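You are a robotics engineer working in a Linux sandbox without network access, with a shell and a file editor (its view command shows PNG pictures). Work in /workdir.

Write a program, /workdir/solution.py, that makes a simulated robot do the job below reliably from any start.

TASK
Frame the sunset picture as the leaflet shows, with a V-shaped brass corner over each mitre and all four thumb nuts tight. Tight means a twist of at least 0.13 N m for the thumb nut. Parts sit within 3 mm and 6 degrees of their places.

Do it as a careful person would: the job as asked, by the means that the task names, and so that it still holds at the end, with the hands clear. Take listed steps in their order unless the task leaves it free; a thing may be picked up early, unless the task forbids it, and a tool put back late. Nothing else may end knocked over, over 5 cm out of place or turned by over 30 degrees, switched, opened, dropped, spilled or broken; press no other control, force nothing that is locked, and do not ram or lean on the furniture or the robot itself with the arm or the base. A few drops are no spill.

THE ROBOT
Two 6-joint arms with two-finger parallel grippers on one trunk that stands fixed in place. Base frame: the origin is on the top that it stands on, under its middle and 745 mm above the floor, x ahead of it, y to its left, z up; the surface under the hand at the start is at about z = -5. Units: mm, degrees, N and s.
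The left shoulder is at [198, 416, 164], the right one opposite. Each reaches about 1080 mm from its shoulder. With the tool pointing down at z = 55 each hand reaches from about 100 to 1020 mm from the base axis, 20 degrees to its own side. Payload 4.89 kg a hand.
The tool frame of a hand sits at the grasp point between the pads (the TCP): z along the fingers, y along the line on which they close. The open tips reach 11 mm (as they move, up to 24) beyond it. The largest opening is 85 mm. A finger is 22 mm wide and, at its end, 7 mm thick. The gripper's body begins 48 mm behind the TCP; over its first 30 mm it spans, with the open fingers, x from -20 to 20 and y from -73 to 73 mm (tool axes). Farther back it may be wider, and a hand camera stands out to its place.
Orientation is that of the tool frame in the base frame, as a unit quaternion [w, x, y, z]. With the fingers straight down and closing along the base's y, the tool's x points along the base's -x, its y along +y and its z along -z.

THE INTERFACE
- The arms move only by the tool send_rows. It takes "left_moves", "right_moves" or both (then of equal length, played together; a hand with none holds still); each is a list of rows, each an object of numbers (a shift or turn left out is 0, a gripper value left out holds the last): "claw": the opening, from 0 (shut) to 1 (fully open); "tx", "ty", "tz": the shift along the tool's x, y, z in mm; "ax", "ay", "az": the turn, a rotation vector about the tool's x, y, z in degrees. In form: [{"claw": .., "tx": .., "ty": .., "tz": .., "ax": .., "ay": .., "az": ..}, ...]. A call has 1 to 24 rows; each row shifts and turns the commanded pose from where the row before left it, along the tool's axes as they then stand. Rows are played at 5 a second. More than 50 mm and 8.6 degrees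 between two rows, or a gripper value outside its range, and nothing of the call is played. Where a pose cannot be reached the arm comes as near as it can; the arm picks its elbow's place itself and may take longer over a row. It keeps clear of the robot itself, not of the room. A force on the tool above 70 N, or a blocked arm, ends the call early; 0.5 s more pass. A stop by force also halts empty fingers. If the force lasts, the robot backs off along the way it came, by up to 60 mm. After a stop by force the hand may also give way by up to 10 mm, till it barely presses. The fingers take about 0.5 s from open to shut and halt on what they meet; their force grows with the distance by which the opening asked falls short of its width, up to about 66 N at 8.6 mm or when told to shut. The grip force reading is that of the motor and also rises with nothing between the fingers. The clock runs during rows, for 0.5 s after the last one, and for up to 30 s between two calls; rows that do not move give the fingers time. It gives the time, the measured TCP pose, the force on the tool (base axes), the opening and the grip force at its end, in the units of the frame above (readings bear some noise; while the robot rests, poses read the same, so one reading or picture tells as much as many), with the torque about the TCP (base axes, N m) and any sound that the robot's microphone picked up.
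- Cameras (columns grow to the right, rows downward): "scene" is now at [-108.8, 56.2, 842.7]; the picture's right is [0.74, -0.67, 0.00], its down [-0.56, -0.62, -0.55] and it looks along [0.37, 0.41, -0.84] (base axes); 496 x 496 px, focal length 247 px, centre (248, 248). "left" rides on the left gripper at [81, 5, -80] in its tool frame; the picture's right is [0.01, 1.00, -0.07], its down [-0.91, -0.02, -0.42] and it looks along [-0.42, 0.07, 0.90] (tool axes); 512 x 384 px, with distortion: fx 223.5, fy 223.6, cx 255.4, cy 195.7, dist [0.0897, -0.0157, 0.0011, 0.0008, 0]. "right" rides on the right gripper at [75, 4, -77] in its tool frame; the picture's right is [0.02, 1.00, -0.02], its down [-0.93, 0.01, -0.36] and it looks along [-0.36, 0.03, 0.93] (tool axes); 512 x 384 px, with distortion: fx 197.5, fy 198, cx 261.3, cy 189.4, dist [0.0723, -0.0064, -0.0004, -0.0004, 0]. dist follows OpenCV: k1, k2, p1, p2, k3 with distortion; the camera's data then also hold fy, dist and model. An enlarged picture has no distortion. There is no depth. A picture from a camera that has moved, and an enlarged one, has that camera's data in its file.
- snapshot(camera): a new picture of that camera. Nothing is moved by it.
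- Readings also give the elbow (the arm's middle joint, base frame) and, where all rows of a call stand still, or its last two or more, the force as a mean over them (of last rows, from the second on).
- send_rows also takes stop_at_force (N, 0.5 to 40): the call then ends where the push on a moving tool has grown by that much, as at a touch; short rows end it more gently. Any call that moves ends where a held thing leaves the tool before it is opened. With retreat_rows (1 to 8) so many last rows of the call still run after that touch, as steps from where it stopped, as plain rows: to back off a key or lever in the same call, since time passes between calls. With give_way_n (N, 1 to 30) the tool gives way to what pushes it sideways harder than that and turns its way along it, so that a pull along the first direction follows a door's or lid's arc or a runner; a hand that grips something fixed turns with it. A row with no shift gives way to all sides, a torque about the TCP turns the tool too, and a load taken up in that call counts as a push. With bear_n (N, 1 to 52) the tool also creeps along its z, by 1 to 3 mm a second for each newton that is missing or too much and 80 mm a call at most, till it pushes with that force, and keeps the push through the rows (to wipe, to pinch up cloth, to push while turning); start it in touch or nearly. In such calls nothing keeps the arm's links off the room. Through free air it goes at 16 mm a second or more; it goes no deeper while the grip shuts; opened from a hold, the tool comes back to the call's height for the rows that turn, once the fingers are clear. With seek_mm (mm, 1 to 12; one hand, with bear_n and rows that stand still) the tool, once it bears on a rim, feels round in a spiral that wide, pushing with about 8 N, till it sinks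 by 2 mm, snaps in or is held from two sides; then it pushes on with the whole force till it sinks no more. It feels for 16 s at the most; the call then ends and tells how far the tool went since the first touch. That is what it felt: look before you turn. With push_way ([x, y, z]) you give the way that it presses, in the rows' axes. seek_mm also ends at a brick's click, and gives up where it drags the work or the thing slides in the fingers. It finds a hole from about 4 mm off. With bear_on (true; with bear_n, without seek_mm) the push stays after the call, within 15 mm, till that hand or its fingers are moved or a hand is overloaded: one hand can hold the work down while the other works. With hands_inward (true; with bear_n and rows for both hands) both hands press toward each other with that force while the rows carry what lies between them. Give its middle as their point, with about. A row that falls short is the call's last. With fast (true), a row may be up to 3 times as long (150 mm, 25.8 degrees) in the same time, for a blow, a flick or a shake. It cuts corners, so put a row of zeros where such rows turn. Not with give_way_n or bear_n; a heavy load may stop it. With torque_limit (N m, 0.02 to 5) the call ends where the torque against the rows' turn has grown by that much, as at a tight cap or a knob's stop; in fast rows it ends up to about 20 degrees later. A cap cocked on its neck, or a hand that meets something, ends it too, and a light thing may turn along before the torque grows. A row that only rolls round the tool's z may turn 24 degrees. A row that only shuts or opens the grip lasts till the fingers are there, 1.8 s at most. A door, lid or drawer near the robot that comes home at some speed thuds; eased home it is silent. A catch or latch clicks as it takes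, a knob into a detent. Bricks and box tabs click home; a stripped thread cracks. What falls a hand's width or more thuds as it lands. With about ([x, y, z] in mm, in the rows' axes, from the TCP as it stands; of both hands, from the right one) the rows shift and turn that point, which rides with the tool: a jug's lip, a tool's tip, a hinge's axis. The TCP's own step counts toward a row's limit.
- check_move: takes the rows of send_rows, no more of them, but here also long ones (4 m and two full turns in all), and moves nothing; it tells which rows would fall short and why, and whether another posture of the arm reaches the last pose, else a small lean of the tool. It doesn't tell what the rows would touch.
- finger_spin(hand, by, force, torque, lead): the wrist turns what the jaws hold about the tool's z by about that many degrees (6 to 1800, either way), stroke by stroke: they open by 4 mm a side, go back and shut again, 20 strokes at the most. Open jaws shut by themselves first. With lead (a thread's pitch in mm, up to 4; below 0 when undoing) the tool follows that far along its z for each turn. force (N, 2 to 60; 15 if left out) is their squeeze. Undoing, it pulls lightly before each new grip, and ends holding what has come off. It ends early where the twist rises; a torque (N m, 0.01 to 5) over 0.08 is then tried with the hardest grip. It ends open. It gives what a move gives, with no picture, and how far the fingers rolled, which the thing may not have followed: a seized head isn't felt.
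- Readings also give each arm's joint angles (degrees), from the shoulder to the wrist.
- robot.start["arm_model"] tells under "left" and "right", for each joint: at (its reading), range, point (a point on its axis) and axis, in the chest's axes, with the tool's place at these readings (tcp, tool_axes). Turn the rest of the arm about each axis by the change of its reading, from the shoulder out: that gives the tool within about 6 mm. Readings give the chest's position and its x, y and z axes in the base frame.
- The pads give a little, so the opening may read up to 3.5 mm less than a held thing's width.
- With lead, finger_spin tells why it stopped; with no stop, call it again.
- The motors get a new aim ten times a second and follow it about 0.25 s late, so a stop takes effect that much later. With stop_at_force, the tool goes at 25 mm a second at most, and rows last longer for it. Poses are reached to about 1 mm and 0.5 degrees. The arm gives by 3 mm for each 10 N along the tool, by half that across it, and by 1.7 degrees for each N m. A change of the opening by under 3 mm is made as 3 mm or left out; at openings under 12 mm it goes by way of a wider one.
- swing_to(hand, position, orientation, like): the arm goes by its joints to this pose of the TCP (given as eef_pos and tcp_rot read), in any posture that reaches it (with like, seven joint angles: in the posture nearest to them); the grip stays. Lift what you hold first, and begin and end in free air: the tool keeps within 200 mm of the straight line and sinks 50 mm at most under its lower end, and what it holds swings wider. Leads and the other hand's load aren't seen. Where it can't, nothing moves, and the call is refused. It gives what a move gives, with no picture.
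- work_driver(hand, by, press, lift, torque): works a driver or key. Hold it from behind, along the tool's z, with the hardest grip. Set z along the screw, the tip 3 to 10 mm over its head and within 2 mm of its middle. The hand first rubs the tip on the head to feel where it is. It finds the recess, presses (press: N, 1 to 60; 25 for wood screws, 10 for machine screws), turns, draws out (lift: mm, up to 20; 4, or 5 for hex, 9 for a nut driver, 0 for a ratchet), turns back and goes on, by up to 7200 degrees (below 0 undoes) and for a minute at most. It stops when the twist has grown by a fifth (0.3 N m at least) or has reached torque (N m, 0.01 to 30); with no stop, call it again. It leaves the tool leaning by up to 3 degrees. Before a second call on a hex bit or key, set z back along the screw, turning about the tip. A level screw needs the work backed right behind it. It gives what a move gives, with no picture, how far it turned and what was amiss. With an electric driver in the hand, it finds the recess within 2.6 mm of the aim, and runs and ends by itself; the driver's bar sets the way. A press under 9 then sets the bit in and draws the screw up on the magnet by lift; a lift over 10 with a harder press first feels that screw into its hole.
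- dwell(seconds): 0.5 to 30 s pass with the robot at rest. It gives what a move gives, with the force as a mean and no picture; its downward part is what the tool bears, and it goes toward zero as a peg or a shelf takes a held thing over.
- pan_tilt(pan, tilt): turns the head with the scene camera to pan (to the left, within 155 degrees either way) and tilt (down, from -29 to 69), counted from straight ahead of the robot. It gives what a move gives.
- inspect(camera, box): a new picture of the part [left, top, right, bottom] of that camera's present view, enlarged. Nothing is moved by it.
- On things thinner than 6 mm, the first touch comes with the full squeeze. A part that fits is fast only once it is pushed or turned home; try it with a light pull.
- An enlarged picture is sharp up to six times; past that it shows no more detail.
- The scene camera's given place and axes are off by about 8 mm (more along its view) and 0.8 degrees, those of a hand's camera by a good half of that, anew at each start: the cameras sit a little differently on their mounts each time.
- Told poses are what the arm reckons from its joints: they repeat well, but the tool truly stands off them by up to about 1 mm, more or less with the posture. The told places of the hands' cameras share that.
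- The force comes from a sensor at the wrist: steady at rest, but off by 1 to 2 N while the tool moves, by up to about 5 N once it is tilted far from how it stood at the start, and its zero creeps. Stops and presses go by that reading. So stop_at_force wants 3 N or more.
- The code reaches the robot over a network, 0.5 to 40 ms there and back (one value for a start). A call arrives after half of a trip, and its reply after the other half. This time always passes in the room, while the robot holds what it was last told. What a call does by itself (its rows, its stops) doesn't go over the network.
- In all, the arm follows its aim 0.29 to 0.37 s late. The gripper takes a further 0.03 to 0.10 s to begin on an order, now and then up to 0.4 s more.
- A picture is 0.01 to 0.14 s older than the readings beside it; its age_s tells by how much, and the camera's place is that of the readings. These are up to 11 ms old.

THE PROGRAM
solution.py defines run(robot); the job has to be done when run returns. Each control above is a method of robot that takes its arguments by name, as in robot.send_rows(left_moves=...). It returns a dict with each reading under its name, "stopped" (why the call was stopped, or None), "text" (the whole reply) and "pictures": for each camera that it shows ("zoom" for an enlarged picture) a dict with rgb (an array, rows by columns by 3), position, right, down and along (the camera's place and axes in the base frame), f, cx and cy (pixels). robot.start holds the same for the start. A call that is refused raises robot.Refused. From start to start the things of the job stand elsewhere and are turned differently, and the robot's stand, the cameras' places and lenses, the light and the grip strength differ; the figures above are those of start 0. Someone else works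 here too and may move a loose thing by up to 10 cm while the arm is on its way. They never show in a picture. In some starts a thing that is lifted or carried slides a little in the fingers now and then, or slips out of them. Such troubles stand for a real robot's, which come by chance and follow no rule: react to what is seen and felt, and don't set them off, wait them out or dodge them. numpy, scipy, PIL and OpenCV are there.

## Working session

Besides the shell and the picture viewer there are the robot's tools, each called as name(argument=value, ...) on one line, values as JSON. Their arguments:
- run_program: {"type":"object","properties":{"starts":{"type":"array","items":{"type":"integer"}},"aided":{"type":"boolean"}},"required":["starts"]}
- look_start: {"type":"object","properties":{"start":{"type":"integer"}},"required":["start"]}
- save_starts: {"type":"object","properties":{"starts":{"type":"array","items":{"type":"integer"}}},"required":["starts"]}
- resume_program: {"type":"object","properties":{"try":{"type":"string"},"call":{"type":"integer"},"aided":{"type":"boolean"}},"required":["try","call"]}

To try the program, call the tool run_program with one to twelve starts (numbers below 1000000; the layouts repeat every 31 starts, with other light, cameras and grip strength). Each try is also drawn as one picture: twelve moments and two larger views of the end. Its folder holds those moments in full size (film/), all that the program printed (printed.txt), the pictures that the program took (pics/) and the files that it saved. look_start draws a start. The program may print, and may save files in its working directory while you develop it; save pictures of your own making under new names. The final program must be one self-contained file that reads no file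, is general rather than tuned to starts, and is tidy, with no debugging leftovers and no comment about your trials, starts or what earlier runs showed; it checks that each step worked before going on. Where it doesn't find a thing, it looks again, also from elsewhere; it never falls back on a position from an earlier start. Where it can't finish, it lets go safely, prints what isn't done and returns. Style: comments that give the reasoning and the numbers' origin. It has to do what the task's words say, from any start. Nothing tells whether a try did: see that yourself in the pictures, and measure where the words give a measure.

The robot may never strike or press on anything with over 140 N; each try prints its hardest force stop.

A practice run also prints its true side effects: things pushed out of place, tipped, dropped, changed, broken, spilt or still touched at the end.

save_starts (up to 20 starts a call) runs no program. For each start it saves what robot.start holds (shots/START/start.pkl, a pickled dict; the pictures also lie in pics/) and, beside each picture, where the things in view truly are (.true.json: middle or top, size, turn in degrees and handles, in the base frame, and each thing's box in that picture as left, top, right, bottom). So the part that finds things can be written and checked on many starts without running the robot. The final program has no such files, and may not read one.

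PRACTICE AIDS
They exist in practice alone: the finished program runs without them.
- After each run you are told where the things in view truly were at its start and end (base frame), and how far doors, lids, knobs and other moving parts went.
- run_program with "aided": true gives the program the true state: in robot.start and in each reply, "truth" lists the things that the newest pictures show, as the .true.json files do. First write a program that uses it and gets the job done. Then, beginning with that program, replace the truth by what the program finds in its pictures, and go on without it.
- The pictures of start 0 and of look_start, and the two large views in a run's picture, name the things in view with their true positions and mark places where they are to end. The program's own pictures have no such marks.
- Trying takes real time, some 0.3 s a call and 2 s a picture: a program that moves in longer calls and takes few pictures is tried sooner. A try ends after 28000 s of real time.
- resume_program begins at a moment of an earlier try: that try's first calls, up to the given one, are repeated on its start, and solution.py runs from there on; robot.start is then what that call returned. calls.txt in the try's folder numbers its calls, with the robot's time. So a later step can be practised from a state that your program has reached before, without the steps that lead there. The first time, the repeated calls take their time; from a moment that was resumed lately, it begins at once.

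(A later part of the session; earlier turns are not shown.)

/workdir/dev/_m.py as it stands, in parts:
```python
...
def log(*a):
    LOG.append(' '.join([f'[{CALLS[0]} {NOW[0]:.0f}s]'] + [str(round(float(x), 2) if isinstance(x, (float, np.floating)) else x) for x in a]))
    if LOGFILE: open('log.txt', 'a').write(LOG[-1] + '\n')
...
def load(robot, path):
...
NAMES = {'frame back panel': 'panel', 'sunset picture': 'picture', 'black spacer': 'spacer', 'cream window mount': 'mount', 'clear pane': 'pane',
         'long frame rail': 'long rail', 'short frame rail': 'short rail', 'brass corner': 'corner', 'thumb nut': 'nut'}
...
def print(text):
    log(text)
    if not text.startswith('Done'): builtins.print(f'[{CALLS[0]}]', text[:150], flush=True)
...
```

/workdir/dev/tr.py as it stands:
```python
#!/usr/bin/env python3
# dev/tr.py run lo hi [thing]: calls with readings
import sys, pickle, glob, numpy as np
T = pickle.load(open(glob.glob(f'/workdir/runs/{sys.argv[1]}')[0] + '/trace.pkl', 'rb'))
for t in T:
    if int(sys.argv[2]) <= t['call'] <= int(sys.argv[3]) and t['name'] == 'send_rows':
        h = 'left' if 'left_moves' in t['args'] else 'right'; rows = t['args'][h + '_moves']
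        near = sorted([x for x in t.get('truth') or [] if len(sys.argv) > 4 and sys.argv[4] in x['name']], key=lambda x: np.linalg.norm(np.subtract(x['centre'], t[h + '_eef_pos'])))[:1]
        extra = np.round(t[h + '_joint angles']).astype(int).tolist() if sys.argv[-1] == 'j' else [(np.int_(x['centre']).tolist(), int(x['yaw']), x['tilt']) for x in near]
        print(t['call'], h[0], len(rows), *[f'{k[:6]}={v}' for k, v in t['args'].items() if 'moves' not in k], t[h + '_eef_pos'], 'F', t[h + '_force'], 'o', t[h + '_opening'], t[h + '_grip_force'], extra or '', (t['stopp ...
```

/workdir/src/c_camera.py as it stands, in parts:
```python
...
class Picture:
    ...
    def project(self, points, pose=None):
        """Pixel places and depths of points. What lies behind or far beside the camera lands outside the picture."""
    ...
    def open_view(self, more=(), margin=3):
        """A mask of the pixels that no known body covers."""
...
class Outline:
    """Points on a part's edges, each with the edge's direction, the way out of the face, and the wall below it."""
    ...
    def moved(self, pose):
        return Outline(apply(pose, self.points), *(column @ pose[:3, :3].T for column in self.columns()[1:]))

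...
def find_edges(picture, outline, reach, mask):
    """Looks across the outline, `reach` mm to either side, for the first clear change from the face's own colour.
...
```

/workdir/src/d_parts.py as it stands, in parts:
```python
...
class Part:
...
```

```bash
cd /workdir && cat > dev/t50.py <<'EOF'
exec(open('dev/off.py').read())
import re, collections
S = collections.defaultdict(list)
for run in sorted(glob.glob('runs/043_start*') + glob.glob('runs/041_start*')):
    L = open(run+'/log.txt').read().split('\n'); step = 0
    F = pickle.load(open(run+'/fits.pkl','rb'))['fits']; steps = [(int(m[1]), int(m[2])) for l in L if (m := re.match(r'\[(\d+) .*STEP (\d+)', l))]
    for f in F:
        if abs(f['spread'][2] / f['spread'][0] - 1e-4 / .7) > 1e-6: continue
        step = [s for c, s in steps if c < f['call']][-1]
        kind = {2: 'sheet', 6: 'sheet', 4: 'spacer', 5: 'mount', 7: 'long', 8: 'long', 9: 'short', 10: 'short'}.get(step, 'corner' if step < 16 else 'nut')
        o0 = Outline(*f['outline']); o = o0.moved(f['result'][0]); n = np.zeros((2, 2))
        for p in map(unpack, f['pictures']):
            seen, found, px, nrm = find_edges(p, o, f['reaches'][-1], p.open_view(f['hidden']))
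            at, d = p.project(o.points); good = found & (np.abs(np.sum((at-px)*nrm, 1)*d/p.focal[0]) < f['tolerance'])
            for a in (0, 1):
                g = np.abs(o0.outward[:, a]) > .7; n[a] += (seen & g).sum(), (good & g).sum()
        S[kind, len(f['pictures']), f['reaches'][0]].append((n[:, 0].min(), (n[:, 1] / np.maximum(n[:, 0], 1)).min(), f['result'][1], run[-3:], f['call']))
for k, v in S.items():
    a = np.array([x[:3] for x in v]); print(k, len(v), 'seen', np.percentile(a[:, 0], [0, 10, 50]), 'weak share', np.percentile(a[:, 1], [0, 10, 50]).round(2), [(int(x[0]), round(float(x[1]), 2), round(float(x[2]), 2), *x[3:]) for x in sorted(v, key=lambda x: x[1]) if x[1] < .6 and x[2] > .55][:6])
EOF
python3 dev/t50.py
```

```text
('sheet', 1, 4) 37 seen [ 62.  76. 100.] weak share [0.71 0.94 0.97] []
('spacer', 2, 3) 21 seen [ 0.  0. 36.] weak share [0.   0.   0.84] [(0, 0.0, 0.98, '312', 147), (0, 0.0, 0.99, '314', 144), (0, 0.0, 0.99, '316', 147), (0, 0.0, 0.97, '317', 146), (0, 0.0, 0.99, '326', 144), (0, 0.0, 0.9, '328', 145)]
('mount', 2, 3) 26 seen [ 0.   0.  52.5] weak share [0.   0.   0.84] [(0, 0.0, 0.98, '312', 181), (0, 0.0, 0.97, '314', 180), (0, 0.0, 0.98, '315', 239), (0, 0.0, 0.99, '316', 181), (0, 0.0, 1.0, '317', 204), (0, 0.0, 1.0, '326', 180)]
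('long', 1, 6) 60 seen [124.  141.8 160. ] weak share [0.43 0.85 0.94] [(167, 0.43, 0.59, '316', 259), (124, 0.46, 0.6, '311', 280), (159, 0.54, 0.69, '311', 277), (201, 0.57, 0.7, '311', 283), (167, 0.59, 0.73, '316', 256), (201, 0.59, 0.76, '316', 262)]
('long', 2, 3) 38 seen [ 17.   45.4 121.5] weak share [0.18 0.9  0.98] []
('short', 2, 3) 35 seen [107.  118.8 140. ] weak share [0.8  0.87 0.92] []
('short', 1, 6) 35 seen [169.  181.8 205. ] weak share [0.87 0.88 0.91] []
('corner', 1, 6) 104 seen [177.  213.6 277.5] weak share [0.25 0.77 0.89] [(231, 0.53, 0.58, '328', 494), (229, 0.54, 0.57, '328', 458)]
('corner', 2, 3) 69 seen [122. 198. 257.] weak share [0.65 0.85 0.93] []
('nut', 1, 6) 68 seen [275.  291.7 344. ] weak share [0.78 0.9  0.93] []
('nut', 2, 3) 65 seen [165.  205.4 297. ] weak share [0.53 0.79 0.94] [(300, 0.53, 0.6, '317', 892)]
('sheet', 1, 6) 72 seen [124. 124. 124.] weak share [0.36 0.49 0.54] [(124, 0.36, 0.7, '313', 994), (124, 0.37, 0.7, '313', 922), (124, 0.37, 0.69, '313', 1008), (124, 0.38, 0.7, '313', 1024), (124, 0.4, 0.7, '313', 438), (124, 0.43, 0.73, '313', 378)]
```

```bash
cd /workdir && cat src/k_fallen.py; sed -n '/^\[35[0-9]/,$p' runs/043_start320/log.txt | cut -c1-150 | awk '/seen/{n++; if(n>2) next} !/seen/{n=0} {print}' | sed -n '1,120p'
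```

```text
# ---------------------------------------------------------------------------------------------------------------------
# Parts that have fallen, or lie where they cannot be taken, are brought to a clear place and turned right side up.

LEANING, ON_SIDE, OVERTURNED, ON_BACK = 49, 90, 180, 270  # rolls about x; a rail leans on its lip or lies on its back
LEANING_WIDTH = 33.7  # of the rail's 26 x 22 mm section at that roll
NUT_LEANS = (50, -30)  # of the tool, before and after it turns a nut; any farther, the camera would touch the mat


def upright_tool(frame, height, opening):
    """The tool pointing down a frame's z axis, with its tips at this height."""
    return frame @ shift(z=height + tip_reach(opening)) @ DOWN


def nut_tool(height, lean):
    """The tool's pose for turning a nut of this height. The pads take it with their lower corner, to clear the mat."""
    return upright_tool(lying(0, 0, height / 2, -90) @ turn('y', lean) @ shift(x=-4), -3, 2 * NUT_RADIUS)


def clear_spot(cell, arm, part, grip):
    """A bare place on the mat for a part, with room for the leaning hand that may have to turn it over there."""
    half = part.boxes[..., :2].max((0, 1)) - part.boxes[..., :2].mean((0, 1)) + (20, 35)
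    needed, tools = ground_grid(np.eye(4), *(np.arange(-h, h, 5) for h in half)).reshape(-1, 3), [grip]
    if part.kind in RAIL_HALF:
        needed = np.r_[needed, ground_grid(np.eye(4), np.arange(-30, 31, 5), np.arange(-160, -40, 5)).reshape(-1, 3)]
        tools += [upright_tool(shift(z=20) @ turn('x', 60), 0, 0)]
    elif part.kind == 'nut':
        tools += [nut_tool(NUT_HEIGHT, lean) for lean in NUT_LEANS]
    pictures = cell.view(arm, part.centre, 420) + cell.view(arm, apply(cell.leaflet, [*KIT[:2], 0]), 420)
    mat = Map(pictures, [likeness(tones_of(cell, picture), MAT) for picture in pictures], *search_area(cell, 0, None), 5)
    mat.values[part.distance(mat.points, axes=2) < 8] = 0.8
    for other in {cell.panel, *cell.parts} - {part}:
        mat.values[other.distance(mat.points, axes=2) < 8] = -3
    mat.values -= np.float32(np.linalg.norm(mat.points - cell.panel.centre, axis=2) / 2e4)  # best near the frame
    spots = [spot for yaw in range(0, 360, 15) for spot in mat.slide(needed, NOTHING, [yaw], 0.7)[:12]]
    for mark, spot in best_first(spots):
        if (cell.ease(arm, [spot @ tool for tool in tools]) > 12
                and min(hand_room(cell, part, spot @ tool, 30, cell.table) for tool in tools) > 5):
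            log('spot', P(spot), mark)
            return spot
    raise Trouble(f'there is no clear place for the {part.kind}')


def rough_grips(cell, part):
    """(mark, arm, grip, opening) for a part whose pose is only roughly known: wide, and down to what it lies on. A
    leaning rail is 8 mm wider than a standing one, and may be seen 7 mm off."""
    places, spare, grips = [np.eye(4)], (18, 10), []
    if part.kind in RAIL_HALF:
        places, spare = [shift(x * RAIL_HALF[part.kind], 0, -14 * part.scale) for x in (0, -0.4, 0.4)], (28, 16)
    for arm, lean, place in itertools.product(cell.arms, (0, 15, 30), places):
        for grip, _ in grips_of(part, lean):
            tool = part.pose @ place @ grip
            ease = cell.ease(arm, [tool, shift(z=60) @ tool])
            cost = max(12 - ease, 0) + lean / 3 + abs((place @ grip)[0, 3]) / 10 + 2 * (arm is not cell.working)
            for more in spare if ease > 0 else ():
                room = hand_room(cell, part, tool, grip_width(part) + more, part.pose[2, 3])
                grips.append((min(room, 4) + (more - spare[0] - cost) / 10, arm, place @ grip, grip_width(part) + more))
    return best_first(grips)


def drag(cell, part, way):
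    """Draws a part along, pressing on its top: the pads grip better than the mat does. False if it is out of reach."""
    top = apply(part.pose, np.r_[part.boxes[0].mean(0)[:2], part.boxes[0, 1, 2]])
    start = lying(*top + way / 8, np.degrees(np.arctan2(way[1], way[0])))
    arm, tools = fingertips(cell, [start, shift(*way) @ start], (90, 270))
    if tools:
        log('shove', way)
        cell.travel(arm, shift(z=40) @ tools[0], opening=0)
        arm.lower(shift(z=-25) @ tools[0], force=3)
        arm.play([shift(*share * way - [0, 0, 1]) @ arm.aim for share in np.linspace(0, 1, 9)], stop_at_force=20)
        arm.rise(45)
        part.pose = shift(*way) @ part.pose
    return bool(tools)


def clear_of_base(cell):
    """Draws the panel away from a base that overhangs its edge, since a rail could not be lowered there."""
    spoke = nearest_spoke(cell, apply(cell.panel.pose, cell.panel.outline.points))
    if np.linalg.norm(spoke) < BULGE + 15 and cell.attempt < 3:
        drag(cell, cell.panel, np.r_[30 * unit(spoke), 0])
        find_panel_again(cell, cell.working)


def shove(cell, part):
    """Draws a part away from what keeps the fingers off it."""
    def room(way):
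        points = apply(shift(*way) @ part.pose, part.hull()[part.hull()[:, 2] > 0])
        return np.min([other.distance(points) for other in (cell.panel, *cell.parts) if other is not part], 0).clip(None, 25).mean()

    ways = [apply(turn('z', angle + 10 * cell.attempt), [30, 0, 0]) for angle in range(0, 360, 30)]
    if not any(drag(cell, part, way) for way in sorted(ways, key=lambda way: -room(way / 3) - room(way))):
        raise cell.forget(part, 'is out of reach')


def straddle(cell, arm, tool, opening, width, deeper):
    """Lowers the fingers on either side of a part, so much deeper than this pose unless they touch what it lies on. They
    then back off by what they will advance in shutting."""
    cell.travel(arm, shift(z=50) @ tool, opening)
    if arm.lower(shift(z=-deeper) @ tool, force=3, step=4):
        arm.line(shift(z=0.7 + tip_reach(width) - tip_reach(opening)) @ arm.aim)


def set_down(cell, arm, part, pose):
    """Lowers the held part through this pose till it touches, and draws the opened fingers off it."""
    cell.travel(arm, shift(z=25) @ pose @ arm.hold)
    arm.lower(shift(z=-80) @ arm.aim, force=3)
    arm.held, part.pose = None, lying(*pose[:2, 3], cell.table, yaw_of(pose))
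    cell.parts.insert(0, part)
    arm.grip(max(arm.opening + 4, 13))
    arm.grip(arm.opening + 4)
    arm.line(arm.aim @ shift(z=-30), 5)
    arm.rise(40)


def fetch(cell, part):
    """Brings a part to a clear place on the mat, or first draws it clear of what is in the fingers' way."""
    grips = rough_grips(cell, part)
    log('fetch', part.kind, grips and grips[0][0])
    if not grips or grips[0][0] < (-3, -0.5)[cell.attempt % 2] or part.kind in BAR:  # a tight grip is tried every other time
        return shove(cell, part)
    _, arm, grip, opening = grips[0]
    spot = clear_spot(cell, arm, part, grip)
    straddle(cell, arm, part.pose @ grip, opening, grip_width(part), 22)  # its height is known to about 17 mm
    arm.grip(0)
    log('straddle', part.kind, arm.opening / part.scale, apply(arm.pose, [0, 0, tip_reach(arm.opening)])[2] - cell.table)
    if not 11.5 * part.scale < arm.opening < 1.4 * grip_width(part):  # a rail's foot will do, but not a bar of a rest
        if apply(arm.pose, [0, 0, tip_reach(arm.opening)])[2] < cell.table + 10:
            raise cell.forget(part, 'was not between the fingers')
        let_go(cell, arm)  # they have landed on something beside it
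        return shove(cell, part)
    lowest = lying(*part.pose[:2, 3], cell.table, yaw_of(part.pose))  # it is carried as if it had reached to the table
    take_up(cell, arm, part, arm.opening, lowest)
    cell.spot = spot
    set_down(cell, arm, part, spot)


def solids_of(part):
    """Convex bodies (their corner points) that make up a nut, or a rail's foot and top."""
    if part.kind == 'nut':
        rings = ((0, NUT_RADIUS - 0.4), DOME[::-1], (NUT_HEIGHT - 0.3, 3))
        return [part.scale * np.concatenate([circle(0, 0, z, radius, count=20).points for z, radius in rings])]
    return [part.scale * np.array([(end * (RAIL_HALF[part.kind] - RAIL_OUT + y), y, z)
                                   for end in (-1, 1) for y in (inner, RAIL_OUT) for z in (low, RAIL_HEIGHT)])
            for inner, low in ((RAIL_OUT - RAIL_FOOT, 0), (-RAIL_IN, RAIL_HEIGHT - RAIL_LIP))]


def resting(part, roll):
    """The pose of a part that is rolled about its x axis, from the point of the table under its middle."""
    _, y, z = apply(turn('x', roll), np.concatenate(solids_of(part))).T
    return shift(0, -(y.min() + y.max()) / 2, -z.min()) @ turn('x', roll)


def how_it_lies(cell, arm, part):
    """(roll, place) at which a part best covers its shape in pictures: from two sides for a rail, from above for a nut.

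    The ends of a nut on its side look alike, so it is taken to lie as a turn on the clear place leaves it. If it was
    the other way round, it gets right side up in three turns instead of one."""
    pictures, nut, solids = [], part.kind == 'nut', solids_of(part)
    sides = [[(yaw, 40), (yaw + 180, -10), (yaw, 28), (yaw + 180, 2)] for yaw in yaw_of(part.pose) + np.array([90, -90])]
    for directions in [None] if nut else sides:
        seen = cell.view(arm, part.centre, 220, directions) or cell.view(arm, part.centre, 220)
        pictures += [cell.enlarge(arm, picture, part.bodies(), 20) for picture in seen]
    tones = [tones_of(cell, picture) for picture in pictures]
    images = [picture.clear * (brassiness(tone) - 0.5 if nut else 0.5 - likeness(tone, MAT))
              for tone, picture in zip(tones, pictures)]

    def cover(pose):
        masks = [np.zeros(image.shape, np.uint8) for image in images]
        for (picture, mask), solid in itertools.product(zip(pictures, masks), solids):
            cv2.fillConvexPoly(mask, cv2.convexHull(np.int32(8 * picture.project(apply(pose, solid))[0])), 1, shift=3)
        return sum(image[mask > 0].sum() for image, mask in zip(images, masks))

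    fits = []
    for roll, yaw in ([(0, 0), (OVERTURNED, 0), (ON_SIDE, -45), (ON_SIDE, 45)] if nut
                      else itertools.product((0, LEANING, OVERTURNED, ON_BACK), (0, 180))):
        place, rest = lying(*part.centre[:2], cell.table, yaw_of(cell.spot if nut else part.pose) + yaw), resting(part, roll)
        for step in np.kron([[3], [1], [0.3]], np.diag([1, 1, 0, 0, 0, 4 if nut else 0.5])[[1, 0, 5]]):
            poses = [place @ motion(k * step) for k in range(-3, 4)]
            mark, place = best_first((cover(pose @ rest), pose) for pose in poses)[0]
        fits.append((mark, roll, place))
    log('lies', [(roll, round(yaw_of(place)), round(float(mark))) for mark, roll, place in best_first(fits)[:3]])
    _, roll, place = best_first(fits)[0]
    if nut and roll != ON_SIDE:
        part.pose = place = lying(*place[:3, 3], yaw_of(cell.spot))
        roll = OVERTURNED * any(shows_bore(picture, part) for picture in pictures)
    return roll, place


def turning_moves(cell, part, roll):
    """The width by which a part at this roll is taken, and the ways (tool from its place, its new pose) to turn it on."""
    s = part.scale
    if part.kind == 'nut':  # nearly a quarter turn; it tips the rest of the way
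        tool = nut_tool((2 * NUT_RADIUS if roll == ON_SIDE else NUT_HEIGHT) * s, NUT_LEANS[0])
        return 2 * NUT_RADIUS * s, [(tool, cell.spot @ resting(part, roll + NUT_LEANS[1] - NUT_LEANS[0]))]
    if roll == LEANING:
        # Held by its two outermost edges and turned upright, it has a finger 9 mm under its foot. So it is stood on the
        # pane, its middle 11 mm from a free edge and the finger outside the panel. It stands from -2 to 7 degrees.
        seats = [turns[0] for kind in RAIL_HALF for turns in cell.free_seats(kind)]
        return LEANING_WIDTH * s, [
            (upright_tool(lying(end * 52 * s, 0, 0, flip), 1, LEANING_WIDTH * s),
             cell.panel.pose @ seat @ lying(0, -14 * s, (RAIL_HEIGHT - RAIL_LIP) * s, 90 * end) @ turn('x', 2))
            for seat in seats for end in (-1, 1) for flip in (0, 180)]
    # Held by the flange that stands up, it is set on its edge, 7 degrees past its balance, and falls on from there.
    aside, width, tipped = (7, RAIL_LIP, 329) if roll == ON_BACK else (-7, RAIL_FOOT, 236)
    return width * s, [(upright_tool(lying(0, aside * s, 0, flip), 16 * s, width), cell.spot @ resting(part, tipped))
                       for flip in (0, 180)]


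def set_right(cell, part):
    """True if a part lies right side up on the clear place. If not, it is brought one step nearer to that."""
    if cell.spot is None or np.linalg.norm((part.pose - cell.spot)[:2, 3]) > 50:
        fetch(cell, part)
        return False
    if part.kind == 'corner':  # its two faces are alike
        return True
    roll, place = how_it_lies(cell, cell.working, part)
    part.pose = place @ resting(part, 0)
    if not roll:
        return True
    if roll == LEANING:
        find_panel_again(cell, cell.working)
    (width, moves), options = turning_moves(cell, part, roll), []
    for arm, (tool, pose) in itertools.product(cell.arms, moves):
        grip = inverse(resting(part, roll)) @ tool
        ease = min(min(cell.ease(arm, [end, shift(z=50) @ end], apply(inverse(grip), part.hull())),
                       4 * hand_room(cell, part, end, width + 8, cell.table)) for end in (place @ tool, pose @ grip))
        options.append((min(ease, 12), arm, tool, grip, pose))
    ease, arm, tool, grip, pose = best_first(options)[0]
    log('turn', roll, arm.name, ease)
    if ease > 0:
        cell.change_to(arm)
        straddle(cell, arm, place @ tool, width + 12, width, 4 * (roll == LEANING))
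        take_up(cell, arm, part, width, place @ resting(part, roll))
        set_down(cell, arm, part, pose)
    else:
        fetch(cell, part)
    return False
[352 604s] measure corner [ 0.01  0.01 -0.02 -0.   -0.    0.07] 0.99
[354 606s] grip corner 16.8 16.5
[356 613s]    TEXT stopped in row 23 (right hand): the held thing left the tool; the commanded pose is now the measured one
[356 613s] Trouble with a brass corner: the right arm: stopped in row 23 (right hand): the held thing left the tool; the commanded pose is now the mea
[360 618s] panel [-0.81  0.57 -0.1 ] 0.92
[360 618s] plan corner right lean 0 [12.6   2.54 12.6  12.58]
[366 625s]    seen corner [442.2 -66.    0.3 -14.6   0. ] 0.63
[372 632s]    seen corner [441.9 -66.3   0.3 -15.3   0. ] 0.65
[373 632s] measure corner [ 0.23  0.86 -0.82  0.   -0.    0.87] 1.0
[373 632s] plan corner right lean 0 [12.6   2.54 12.6  12.58]
[378 644s] measure corner [-0.16  0.17 -0.17  0.   -0.   -0.06] 0.97
[382 646s] measure corner [ 0.1  -0.08 -0.04 -0.   -0.   -0.04] 0.98
[384 649s] grip corner 17.2 16.5
[394 664s] panel [ 0.42 -0.42 -0.28] 0.91
[395 664s] stud [ 0.15 -0.5 ] 0.74
[396 667s] in hand [-0.31 -0.02  0.68 -0.   -3.23 -0.02] 0.92
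[398 671s] short -0.85 [-0.5 -0.6  1.6]
[403 677s] panel [-0.38  0.62  0.27] 0.84
[403 677s] seat corner [0.52 0.77 0.87] 0.93
[403 677s] Done: a brass corner.
[403 677s] STEP 13 a brass corner
[403 677s] plan corner right lean 30 [ 2.54 12.6  12.58]
[406 683s]    seen corner [ 240.3 -409.2   11.6 -119.3    0. ] 0.62
[406 683s]    seen corner [ 324.2 -423.7   11.6  -87.3    0. ] 0.59
[407 683s] measure corner [-0.67  0.59 -1.15  0.   -0.    1.5 ] 1.0
[407 683s] plan corner right lean 30 [ 2.53 12.6  12.58]
[411 688s] measure corner [ 0.01  0.16 -0.38  0.   -0.    0.05] 0.98
[415 690s] measure corner [ 0.03 -0.1   0.15  0.    0.    0.14] 0.99
[417 693s] grip corner 17.2 16.5
[426 703s] panel [0.41 0.43 0.04] 0.96
[427 703s] stud [-0.    0.15] 0.63
[428 705s] in hand [ 1.52 -0.62  1.8   1.66 -6.06 -0.27] 0.54
[428 705s] Trouble with a brass corner: the corner has shifted in the fingers.
[433 719s] plan corner right lean 30 [ 2.54 12.6  12.58]
[436 722s]    seen corner [ 243.6 -409.6   11.6 -114.1    0. ] 0.68
[436 722s]    seen corner [ 331.6 -427.9   11.6  -88.     0. ] 0.61
[437 722s] measure corner [ 0.74  0.45 -1.16  0.   -0.    0.19] 1.0
[437 722s] plan corner right lean 30 [ 2.51 12.6  12.58]
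[441 726s] measure corner [ 0.2   0.   -0.42  0.   -0.   -0.03] 1.0
[445 728s] measure corner [-0.32  0.05  0.09  0.    0.    0.24] 0.98
[447 731s] grip corner 16.8 16.5
[456 741s] panel [-0.13 -0.12  0.04] 0.97
[457 741s] stud [-0.    0.25] 0.59
[458 743s] in hand [-0.25 -0.13  0.15 -0.01 -0.02  0.14] 1.0
[460 747s] short -0.43 [-0.3 -1.3 -1.1]
[465 753s] panel [-0.45 -0.08 -0.11] 0.96
[465 753s] seat corner [-0.11 -0.01  0.03] 0.97
[465 753s] Done: a brass corner.
[465 753s] STEP 14 a brass corner
[465 753s] plan corner right lean 0 [12.6  12.58]
[469 759s]    seen corner [ 404.  -458.6   11.6  -88.7    0. ] 0.68
[469 759s]    seen corner [ 333.  -428.5   11.6  -88.7    0. ] 0.64
[470 759s] measure corner [ 0.27 -0.01 -1.    0.   -0.   -0.24] 1.0
[470 759s] plan corner right lean 0 [12.6  12.58]
[474 764s] measure corner [ 0.28  0.18 -0.17  0.   -0.    0.3 ] 0.97
[478 767s] measure corner [ 0.05  0.2   0.04 -0.   -0.   -0.01] 0.97
[480 770s] grip corner 17.2 16.5
[490 782s] panel [-0.14  0.05  0.01] 0.91
[491 782s] stud [-0.5 -0.1] 0.79
[492 784s] in hand [-0.17 -0.14  0.2  -0.03  0.08  0.16] 0.96
[495 789s] short -0.56 [-0.5 -1.   2.6]
[500 798s] panel [ 0.16 -0.59  0.09] 0.95
[500 798s] seat corner [-0.21 -0.23 -0.2 ] 0.98
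[500 798s] Done: a brass corner.
[500 798s] STEP 15 a brass corner
[500 798s] plan corner right lean 0 [12.58]
[503 804s] Trouble with a brass corner: the corner is not where it seemed to be.
[526 843s]    seen corner [374.  221.6  11.6 -93.8   0. ] 0.19
[526 843s]    seen corner [384.  310.6  11.6  83.6   0. ] 0.18
[526 843s] plan corner left lean 0 [12.6]
[529 852s]    seen corner [376.3 226.4  11.6 167.3   0. ] 0.22
[529 852s]    seen corner [394.6 323.4  11.6 -14.6   0. ] 0.21
[530 852s] measure corner [-1.83 -0.03 -0.38  0.   -0.    4.99] 0.5
[530 852s] plan corner left lean 0 [12.6]
[534 855s] measure corner [ 3.06  0.02 -0.21  0.   -0.    0.07] 0.56
[538 858s] measure corner [ 0.61 -0.18 -0.07  0.   -0.   -0.24] 0.56
[540 861s] grip corner 0.0 16.5
[540 861s] Trouble with a brass corner: the fingers missed the corner.
[546 868s] panel [ 0.55 -0.33  0.14] 0.95
[546 868s] plan corner left lean 0 [12.6]
[552 874s]    seen corner [391.3 323.5   0.3  86.6   0. ] 0.21
[552 874s]    seen corner [381.3 219.5   0.3 -92.2   0. ] 0.19
[553 874s] measure corner [-0.3  -1.62 -0.21  0.    0.   -5.04] 0.48
[553 874s] fetch corner 4.0
[559 882s] spot [138.2  64.8   0.3   4.3   0. ] 0.99
[563 891s] straddle corner 11.35 0.12
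[563 891s] Trouble with a brass corner: the corner was not between the fingers.
[571 904s] panel [ 0.14 -0.35  0.02] 0.93
[589 930s]    seen corner [381.7 320.6   0.3  92.3   0. ] 0.15
[589 930s]    seen corner [ 328.2 -427.7   11.6  -88.2    0. ] 0.12
[589 930s] plan corner left lean 0 [12.6]
[595 944s]    seen corner [386.3 324.7   0.3  -8.7   0. ] 0.23
[595 944s]    seen corner [378.4 224.7  11.6 176.7   0. ] 0.1
[596 944s] measure corner [-3.46  3.79  0.52 -0.   -0.    6.28] 0.53
[596 944s] fetch corner 4.0
[603 958s] spot [143.2  65.2   0.3   4.3   0. ] 0.99
[607 968s] straddle corner 18.24 0.34
[608 968s] grip corner 17.2 17.2
[616 982s] plan corner left lean 0 [12.6]
[622 990s]    seen corner [163.2  91.4  36.2 -23.3   0. ] 0.11
[622 990s]    seen corner [259.2  57.4  11.6 -25.4   0. ] 0.09
[629 1005s] measure corner [-2.78 -1.14 -0.03  0.   -0.    3.49] 0.52
[629 1005s] plan corner left lean 0 [12.6]
[633 1010s] measure corner [-3.38  0.69  0.06  0.   -0.    1.3 ] 0.46
[633 1010s] Trouble with a brass corner: the corner has moved.
[637 1015s] panel [ 0.01 -0.08 -0.01] 0.91
[637 1015s] plan corner left lean 0 [12.6]
[643 1020s]    seen corner [338.7 -67.7  25.8 -89.4   0. ] 0.2
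[643 1020s]    seen corner [160.5  90.3  25.8  74.8   0. ] 0.12
[644 1020s] measure corner [-0.71  3.78  0.11  0.   -0.    1.47] 0.26
[644 1020s] plan corner left lean 0 [12.6]
[648 1026s] measure corner [ 4.36 -1.36 -0.03 -0.    0.   -3.23] 0.48
[648 1026s] Trouble with a brass corner: the corner has moved.
[652 1030s] panel [ 0.39  0.23 -0.01] 0.87
[652 1030s] plan corner left lean 0 [12.6]
[658 1036s]    seen corner [346.3 -76.2  11.6 -88.    0. ] 0.12
[658 1036s]    seen corner [161.7  95.6  25.8  72.7   0. ] 0.11
[659 1036s] measure corner [3.37 0.17 0.13 0.   0.   1.62] 0.34
[659 1036s] plan corner left lean 0 [12.6]
[663 1041s] measure corner [-1.87 -1.76  0.14 -0.    0.   -1.1 ] 0.51
```

```bash
cd /workdir && python3 dev/pp.py 043_start320 469 503 509 529 622 677 -c 3 -s 0.9; python3 dev/tr.py 043_start320 668 690 | cut -c1-200;  sed -n '/^\[663/,/^\[690/p' runs/043_start320/log.txt | cut -c1-150
```

```text
668 l 5 stop_a=4.0 [154.8, 69.2, 49.9] F [-0.3, -0.6, -0.8] o 26.0 0.2  
669 l 1 [155.2, 70.1, 49.8] F [1.6, 2.7, -0.6] o 17.6 35.6  
670 l 5 [155.9, 70.3, 89.4] F [1.4, 1.7, -3.9] o 17.6 35.7  
671 l 18 [325.1, -50.6, 88.5] F [1.0, -0.6, -1.3] o 17.2 36.0  
672 l 1 [325.1, -50.6, 88.6] F [1.0, -0.7, -0.8] o 17.2 35.6  
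675 l 6 [291.3, -83.1, 88.5] F [-0.1, -0.7, -1.5] o 16.8 35.8  
676 l 1 [291.4, -83.0, 88.5] F [0.3, -0.2, -2.1] o 16.8 35.6  
680 l 6 [235.6, -89.2, 88.8] F [0.8, -0.6, -1.7] o 16.8 36.3  
681 l 2 [235.7, -89.2, 88.9] F [0.8, -0.9, -1.7] o 16.8 36.1  
682 l 17 [165.7, 55.1, 97.5] F [23.0, -58.7, -4.2] o 51.7 35.9  
683 l 3 [165.1, 35.8, 85.8] F [8.8, -5.0, -1.5] o 31.5 35.5  
684 l 2 [165.1, 35.7, 85.8] F [8.6, -5.5, -1.7] o 31.5 35.5  
685 l 7 [166.2, 43.1, 98.0] F [7.9, -12.0, -0.7] o 44.1 35.9  row 7: the force on the tool passed its limit
686 l 4 [170.1, 28.6, 89.0] F [4.5, -5.4, -0.7] o 28.3 35.6  
687 l 14 [318.4, 24.8, 245.1] F [-0.6, 0.1, -1.6] o 17.2 35.7  
688 l 1 [319.6, 31.0, 246.9] F [0.1, -1.8, -2.9] o 17.2 35.7  
689 l 1 [319.6, 30.8, 246.5] F [0.3, -1.6, -2.4] o 17.2 35.9  
[663 1041s] measure corner [-1.87 -1.76  0.14 -0.    0.   -1.1 ] 0.51
[667 1044s] measure corner [ 0.37 -0.58  0.12 -0.    0.   -2.14] 0.5
[669 1047s] grip corner 17.6 16.5
[678 1057s] panel [-0.34  0.19 -0.18] 0.91
[679 1057s] stud [ 0.   -0.65] 0.77
[680 1059s] in hand [ 2.38 -0.09  2.36  0.11 -8.97 -0.08] 0.51
[680 1059s] Trouble with a brass corner: the corner has shifted in the fingers.
[683 1067s] Trouble letting go: the left hand has met something.
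[686 1072s] Trouble letting go: the left arm: stopped in row 7 (left hand): the force on the tool passed its limit at 96 N (the readings are from afte
[690 1077s] panel [0.76 0.1  0.16] 0.82
```

View /workdir/dev/m.png

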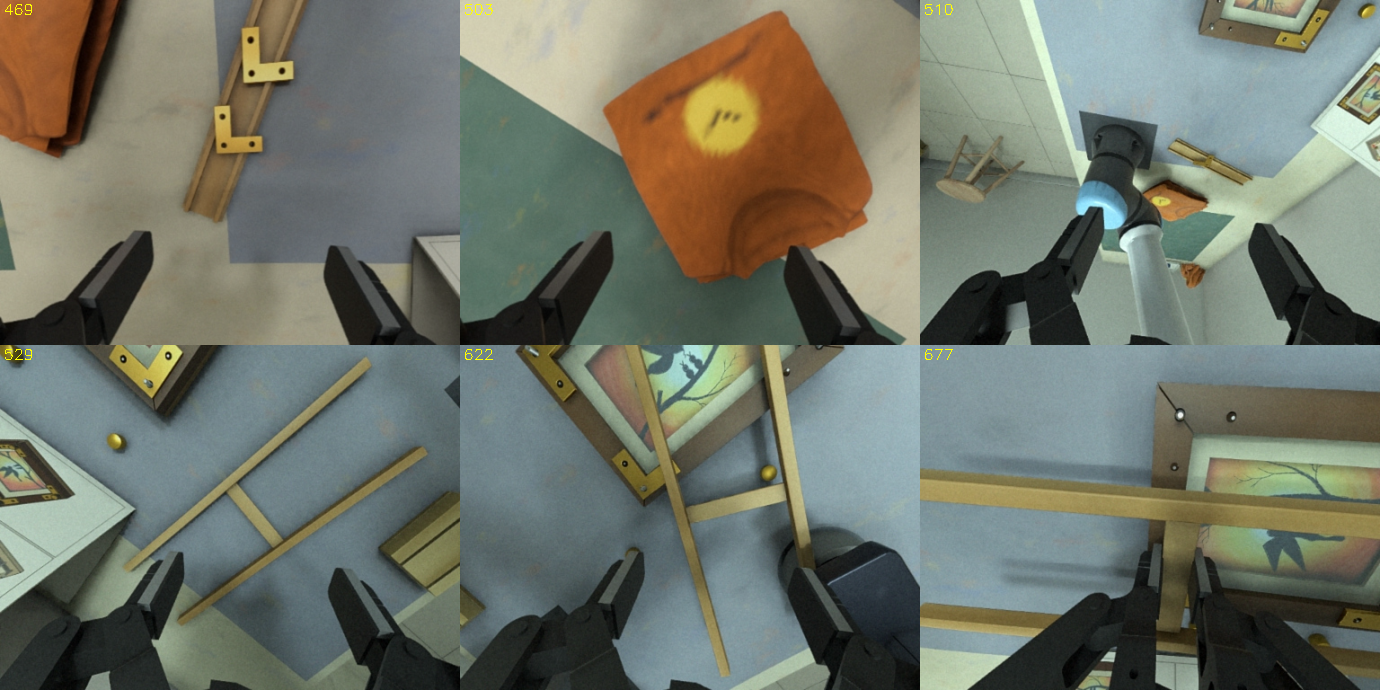

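```bash
cd /workdir && cat > dev/t51.py <<'EOF'
exec(open('dev/off.py').read())
import re, collections
S = collections.defaultdict(list); keep = []
INV = {v: k for k, v in NAMES.items()}
for run in sorted(glob.glob('runs/03[5-9]_start*') + glob.glob('runs/04[0-9]_start*')):
    if not os.path.exists(run + '/fits.pkl'): continue
    L = open(run+'/log.txt').read().split('\n'); seen = []; step = 0
    try: F = pickle.load(open(run+'/fits.pkl','rb'))['fits']
    except Exception: continue
    for l in L:
        if m := re.match(r'\[(\d+) .*STEP (\d+)', l): step = int(m[2])
        if m := re.match(r'\[(\d+) .*seen (.*) \[(.*)\] (.*)', l): seen.append((int(m[1]), m[2], np.array(m[3].split(), float), float(m[4])))
        if m := re.match(r'\[(\d+) .*measure (.*) \[.*\] (.*)', l):
            c = int(m[1]); f = [f for f in F if f['call'] == c and f['spread'][0] == 4]
            if not f: continue
            f = f[0]; kind = m[2]
            marks = [s[3] for s in seen if c - s[0] <= 1 and np.linalg.norm(s[2][:2] - f['pose'][:2, 3]) < 1]
            part = Part(kind, f['result'][0], 1.0)
            ts = [(np.linalg.norm((part.centre - t['centre'])[:2]), t['tilt']) for t in f['pictures'][-1]['truth'] if t['name'] == INV[kind]]
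            d, tilt = min(ts, default=(999, 0))
            cls = 'false' if d > 25 else 'flat' if tilt < 8 or kind in ('corner', 'spacer', 'mount') and tilt > 172 else 'fallen'
            if marks: S[kind, cls].append((marks[0], float(m[3]), run[5:8] + run[-3:], c))
for k in sorted(S):
    a = np.array([x[:2] for x in S[k]]); print(k, len(a), 'mark', np.percentile(a[:, 0], [0, 5, 25, 50, 90, 100]).round(2), 'share', np.percentile(a[:, 1], [0, 5, 25, 50, 90, 100]).round(2))
for k in sorted(S):
    if k[1] != 'flat' and k[0] in ('corner', 'nut'): print(k, sorted(S[k])[:40:2])
EOF
python3 dev/t51.py
```

```text
('corner', 'fallen') 3 mark [0.57 0.57 0.58 0.59 0.61 0.62] share [0.85 0.86 0.89 0.93 0.99 1.  ]
('corner', 'false') 18 mark [0.07 0.09 0.1  0.12 0.2  0.23] share [0.23 0.23 0.4  0.44 0.52 0.56]
('corner', 'flat') 179 mark [0.07 0.42 0.57 0.62 0.7  0.75] share [0.52 0.99 1.   1.   1.   1.  ]
('long rail', 'fallen') 77 mark [0.06 0.09 0.13 0.2  0.3  0.43] share [0.16 0.23 0.33 0.4  0.63 0.77]
('long rail', 'false') 18 mark [0.08 0.1  0.12 0.18 0.26 0.39] share [0.2  0.28 0.32 0.42 0.5  0.53]
('long rail', 'flat') 133 mark [0.07 0.2  0.34 0.47 0.54 0.61] share [0.2  0.79 0.87 0.95 0.99 1.  ]
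('mount', 'fallen') 3 mark [0.3  0.31 0.37 0.44 0.69 0.75] share [0.99 0.99 1.   1.   1.   1.  ]
('mount', 'flat') 74 mark [0.62 0.71 0.77 0.81 0.88 0.91] share [0.78 0.89 0.99 1.   1.   1.  ]
('nut', 'fallen') 42 mark [0.32 0.33 0.65 0.69 0.76 0.79] share [0.34 0.37 0.42 0.5  0.66 0.94]
('nut', 'false') 59 mark [0.08 0.12 0.25 0.73 0.83 0.87] share [0.   0.16 0.42 0.82 1.   1.  ]
('nut', 'flat') 146 mark [0.21 0.52 0.74 0.78 0.83 0.87] share [0.55 0.77 0.96 1.   1.   1.  ]
('short rail', 'fallen') 11 mark [0.1  0.11 0.15 0.24 0.26 0.32] share [0.3  0.34 0.41 0.44 0.5  0.58]
('short rail', 'false') 10 mark [0.08 0.08 0.08 0.09 0.12 0.13] share [0.18 0.19 0.22 0.24 0.28 0.28]
('short rail', 'flat') 91 mark [0.34 0.39 0.46 0.49 0.56 0.59] share [0.77 0.83 0.93 0.96 1.   1.  ]
('spacer', 'fallen') 3 mark [0.14 0.16 0.22 0.3  0.35 0.36] share [0.4  0.4  0.4  0.41 0.85 0.96]
('spacer', 'false') 9 mark [0.07 0.07 0.08 0.11 0.14 0.16] share [0.23 0.28 0.36 0.39 0.4  0.41]
('spacer', 'flat') 75 mark [0.09 0.16 0.26 0.38 0.5  0.68] share [0.32 0.54 0.75 0.85 0.95 0.97]
('corner', 'fallen') [(0.57, 0.85, '040170', 550), (0.62, 1.0, '035170', 515)]
('corner', 'false') [(0.07, 0.23, '036183', 467), (0.09, 0.45, '040170', 777), (0.1, 0.56, '040137', 457), (0.12, 0.26, '043320', 644), (0.12, 0.44, '040170', 679), (0.13, 0.44, '040170', 797), (0.14, 0.43, '043320', 749), (0.16, 0.47, '040170', 757), (0.22, 0.5, '043320', 530)]
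('nut', 'fallen') [(0.32, 0.46, '037202', 1458), (0.33, 0.44, '037202', 1475), (0.5, 0.64, '037202', 584), (0.58, 0.5, '037202', 1433), (0.62, 0.54, '040130', 825), (0.65, 0.4, '040177', 969), (0.66, 0.34, '040177', 839), (0.66, 0.59, '040130', 848), (0.67, 0.5, '040177', 1351), (0.68, 0.43, '040177', 1021), (0.69, 0.42, '040177', 1376), (0.7, 0.37, '040177', 1399), (0.7, 0.67, '040130', 756), (0.71, 0.4, '040177', 1304), (0.72, 0.55, '040177', 739), (0.73, 0.53, '040134', 877), (0.73, 0.55, '040177', 1327), (0.75, 0.54, '040137', 1008), (0.75, 0.61, '040137', 848), (0.76, 0.94, '037202', 609)]
('nut', 'false') [(0.08, 0.0, '040182', 973), (0.1, 0.36, '040182', 1122), (0.12, 0.36, '040182', 1082), (0.17, 0.16, '040182', 1219), (0.19, 0.51, '040182', 1005), (0.22, 0.24, '040182', 1162), (0.23, 0.38, '037202', 1354), (0.24, 0.4, '037202', 1294), (0.26, 0.42, '037202', 1324), (0.37, 0.71, '040182', 603), (0.66, 0.46, '040190', 722), (0.7, 1.0, '041312', 661), (0.71, 0.46, '040190', 747), (0.73, 0.39, '040190', 697), (0.73, 1.0, '036173', 627), (0.73, 1.0, '041312', 692), (0.75, 0.54, '040137', 882), (0.76, 0.52, '040190', 770), (0.76, 0.68, '040182', 629), (0.76, 1.0, '041311', 1150)]
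```

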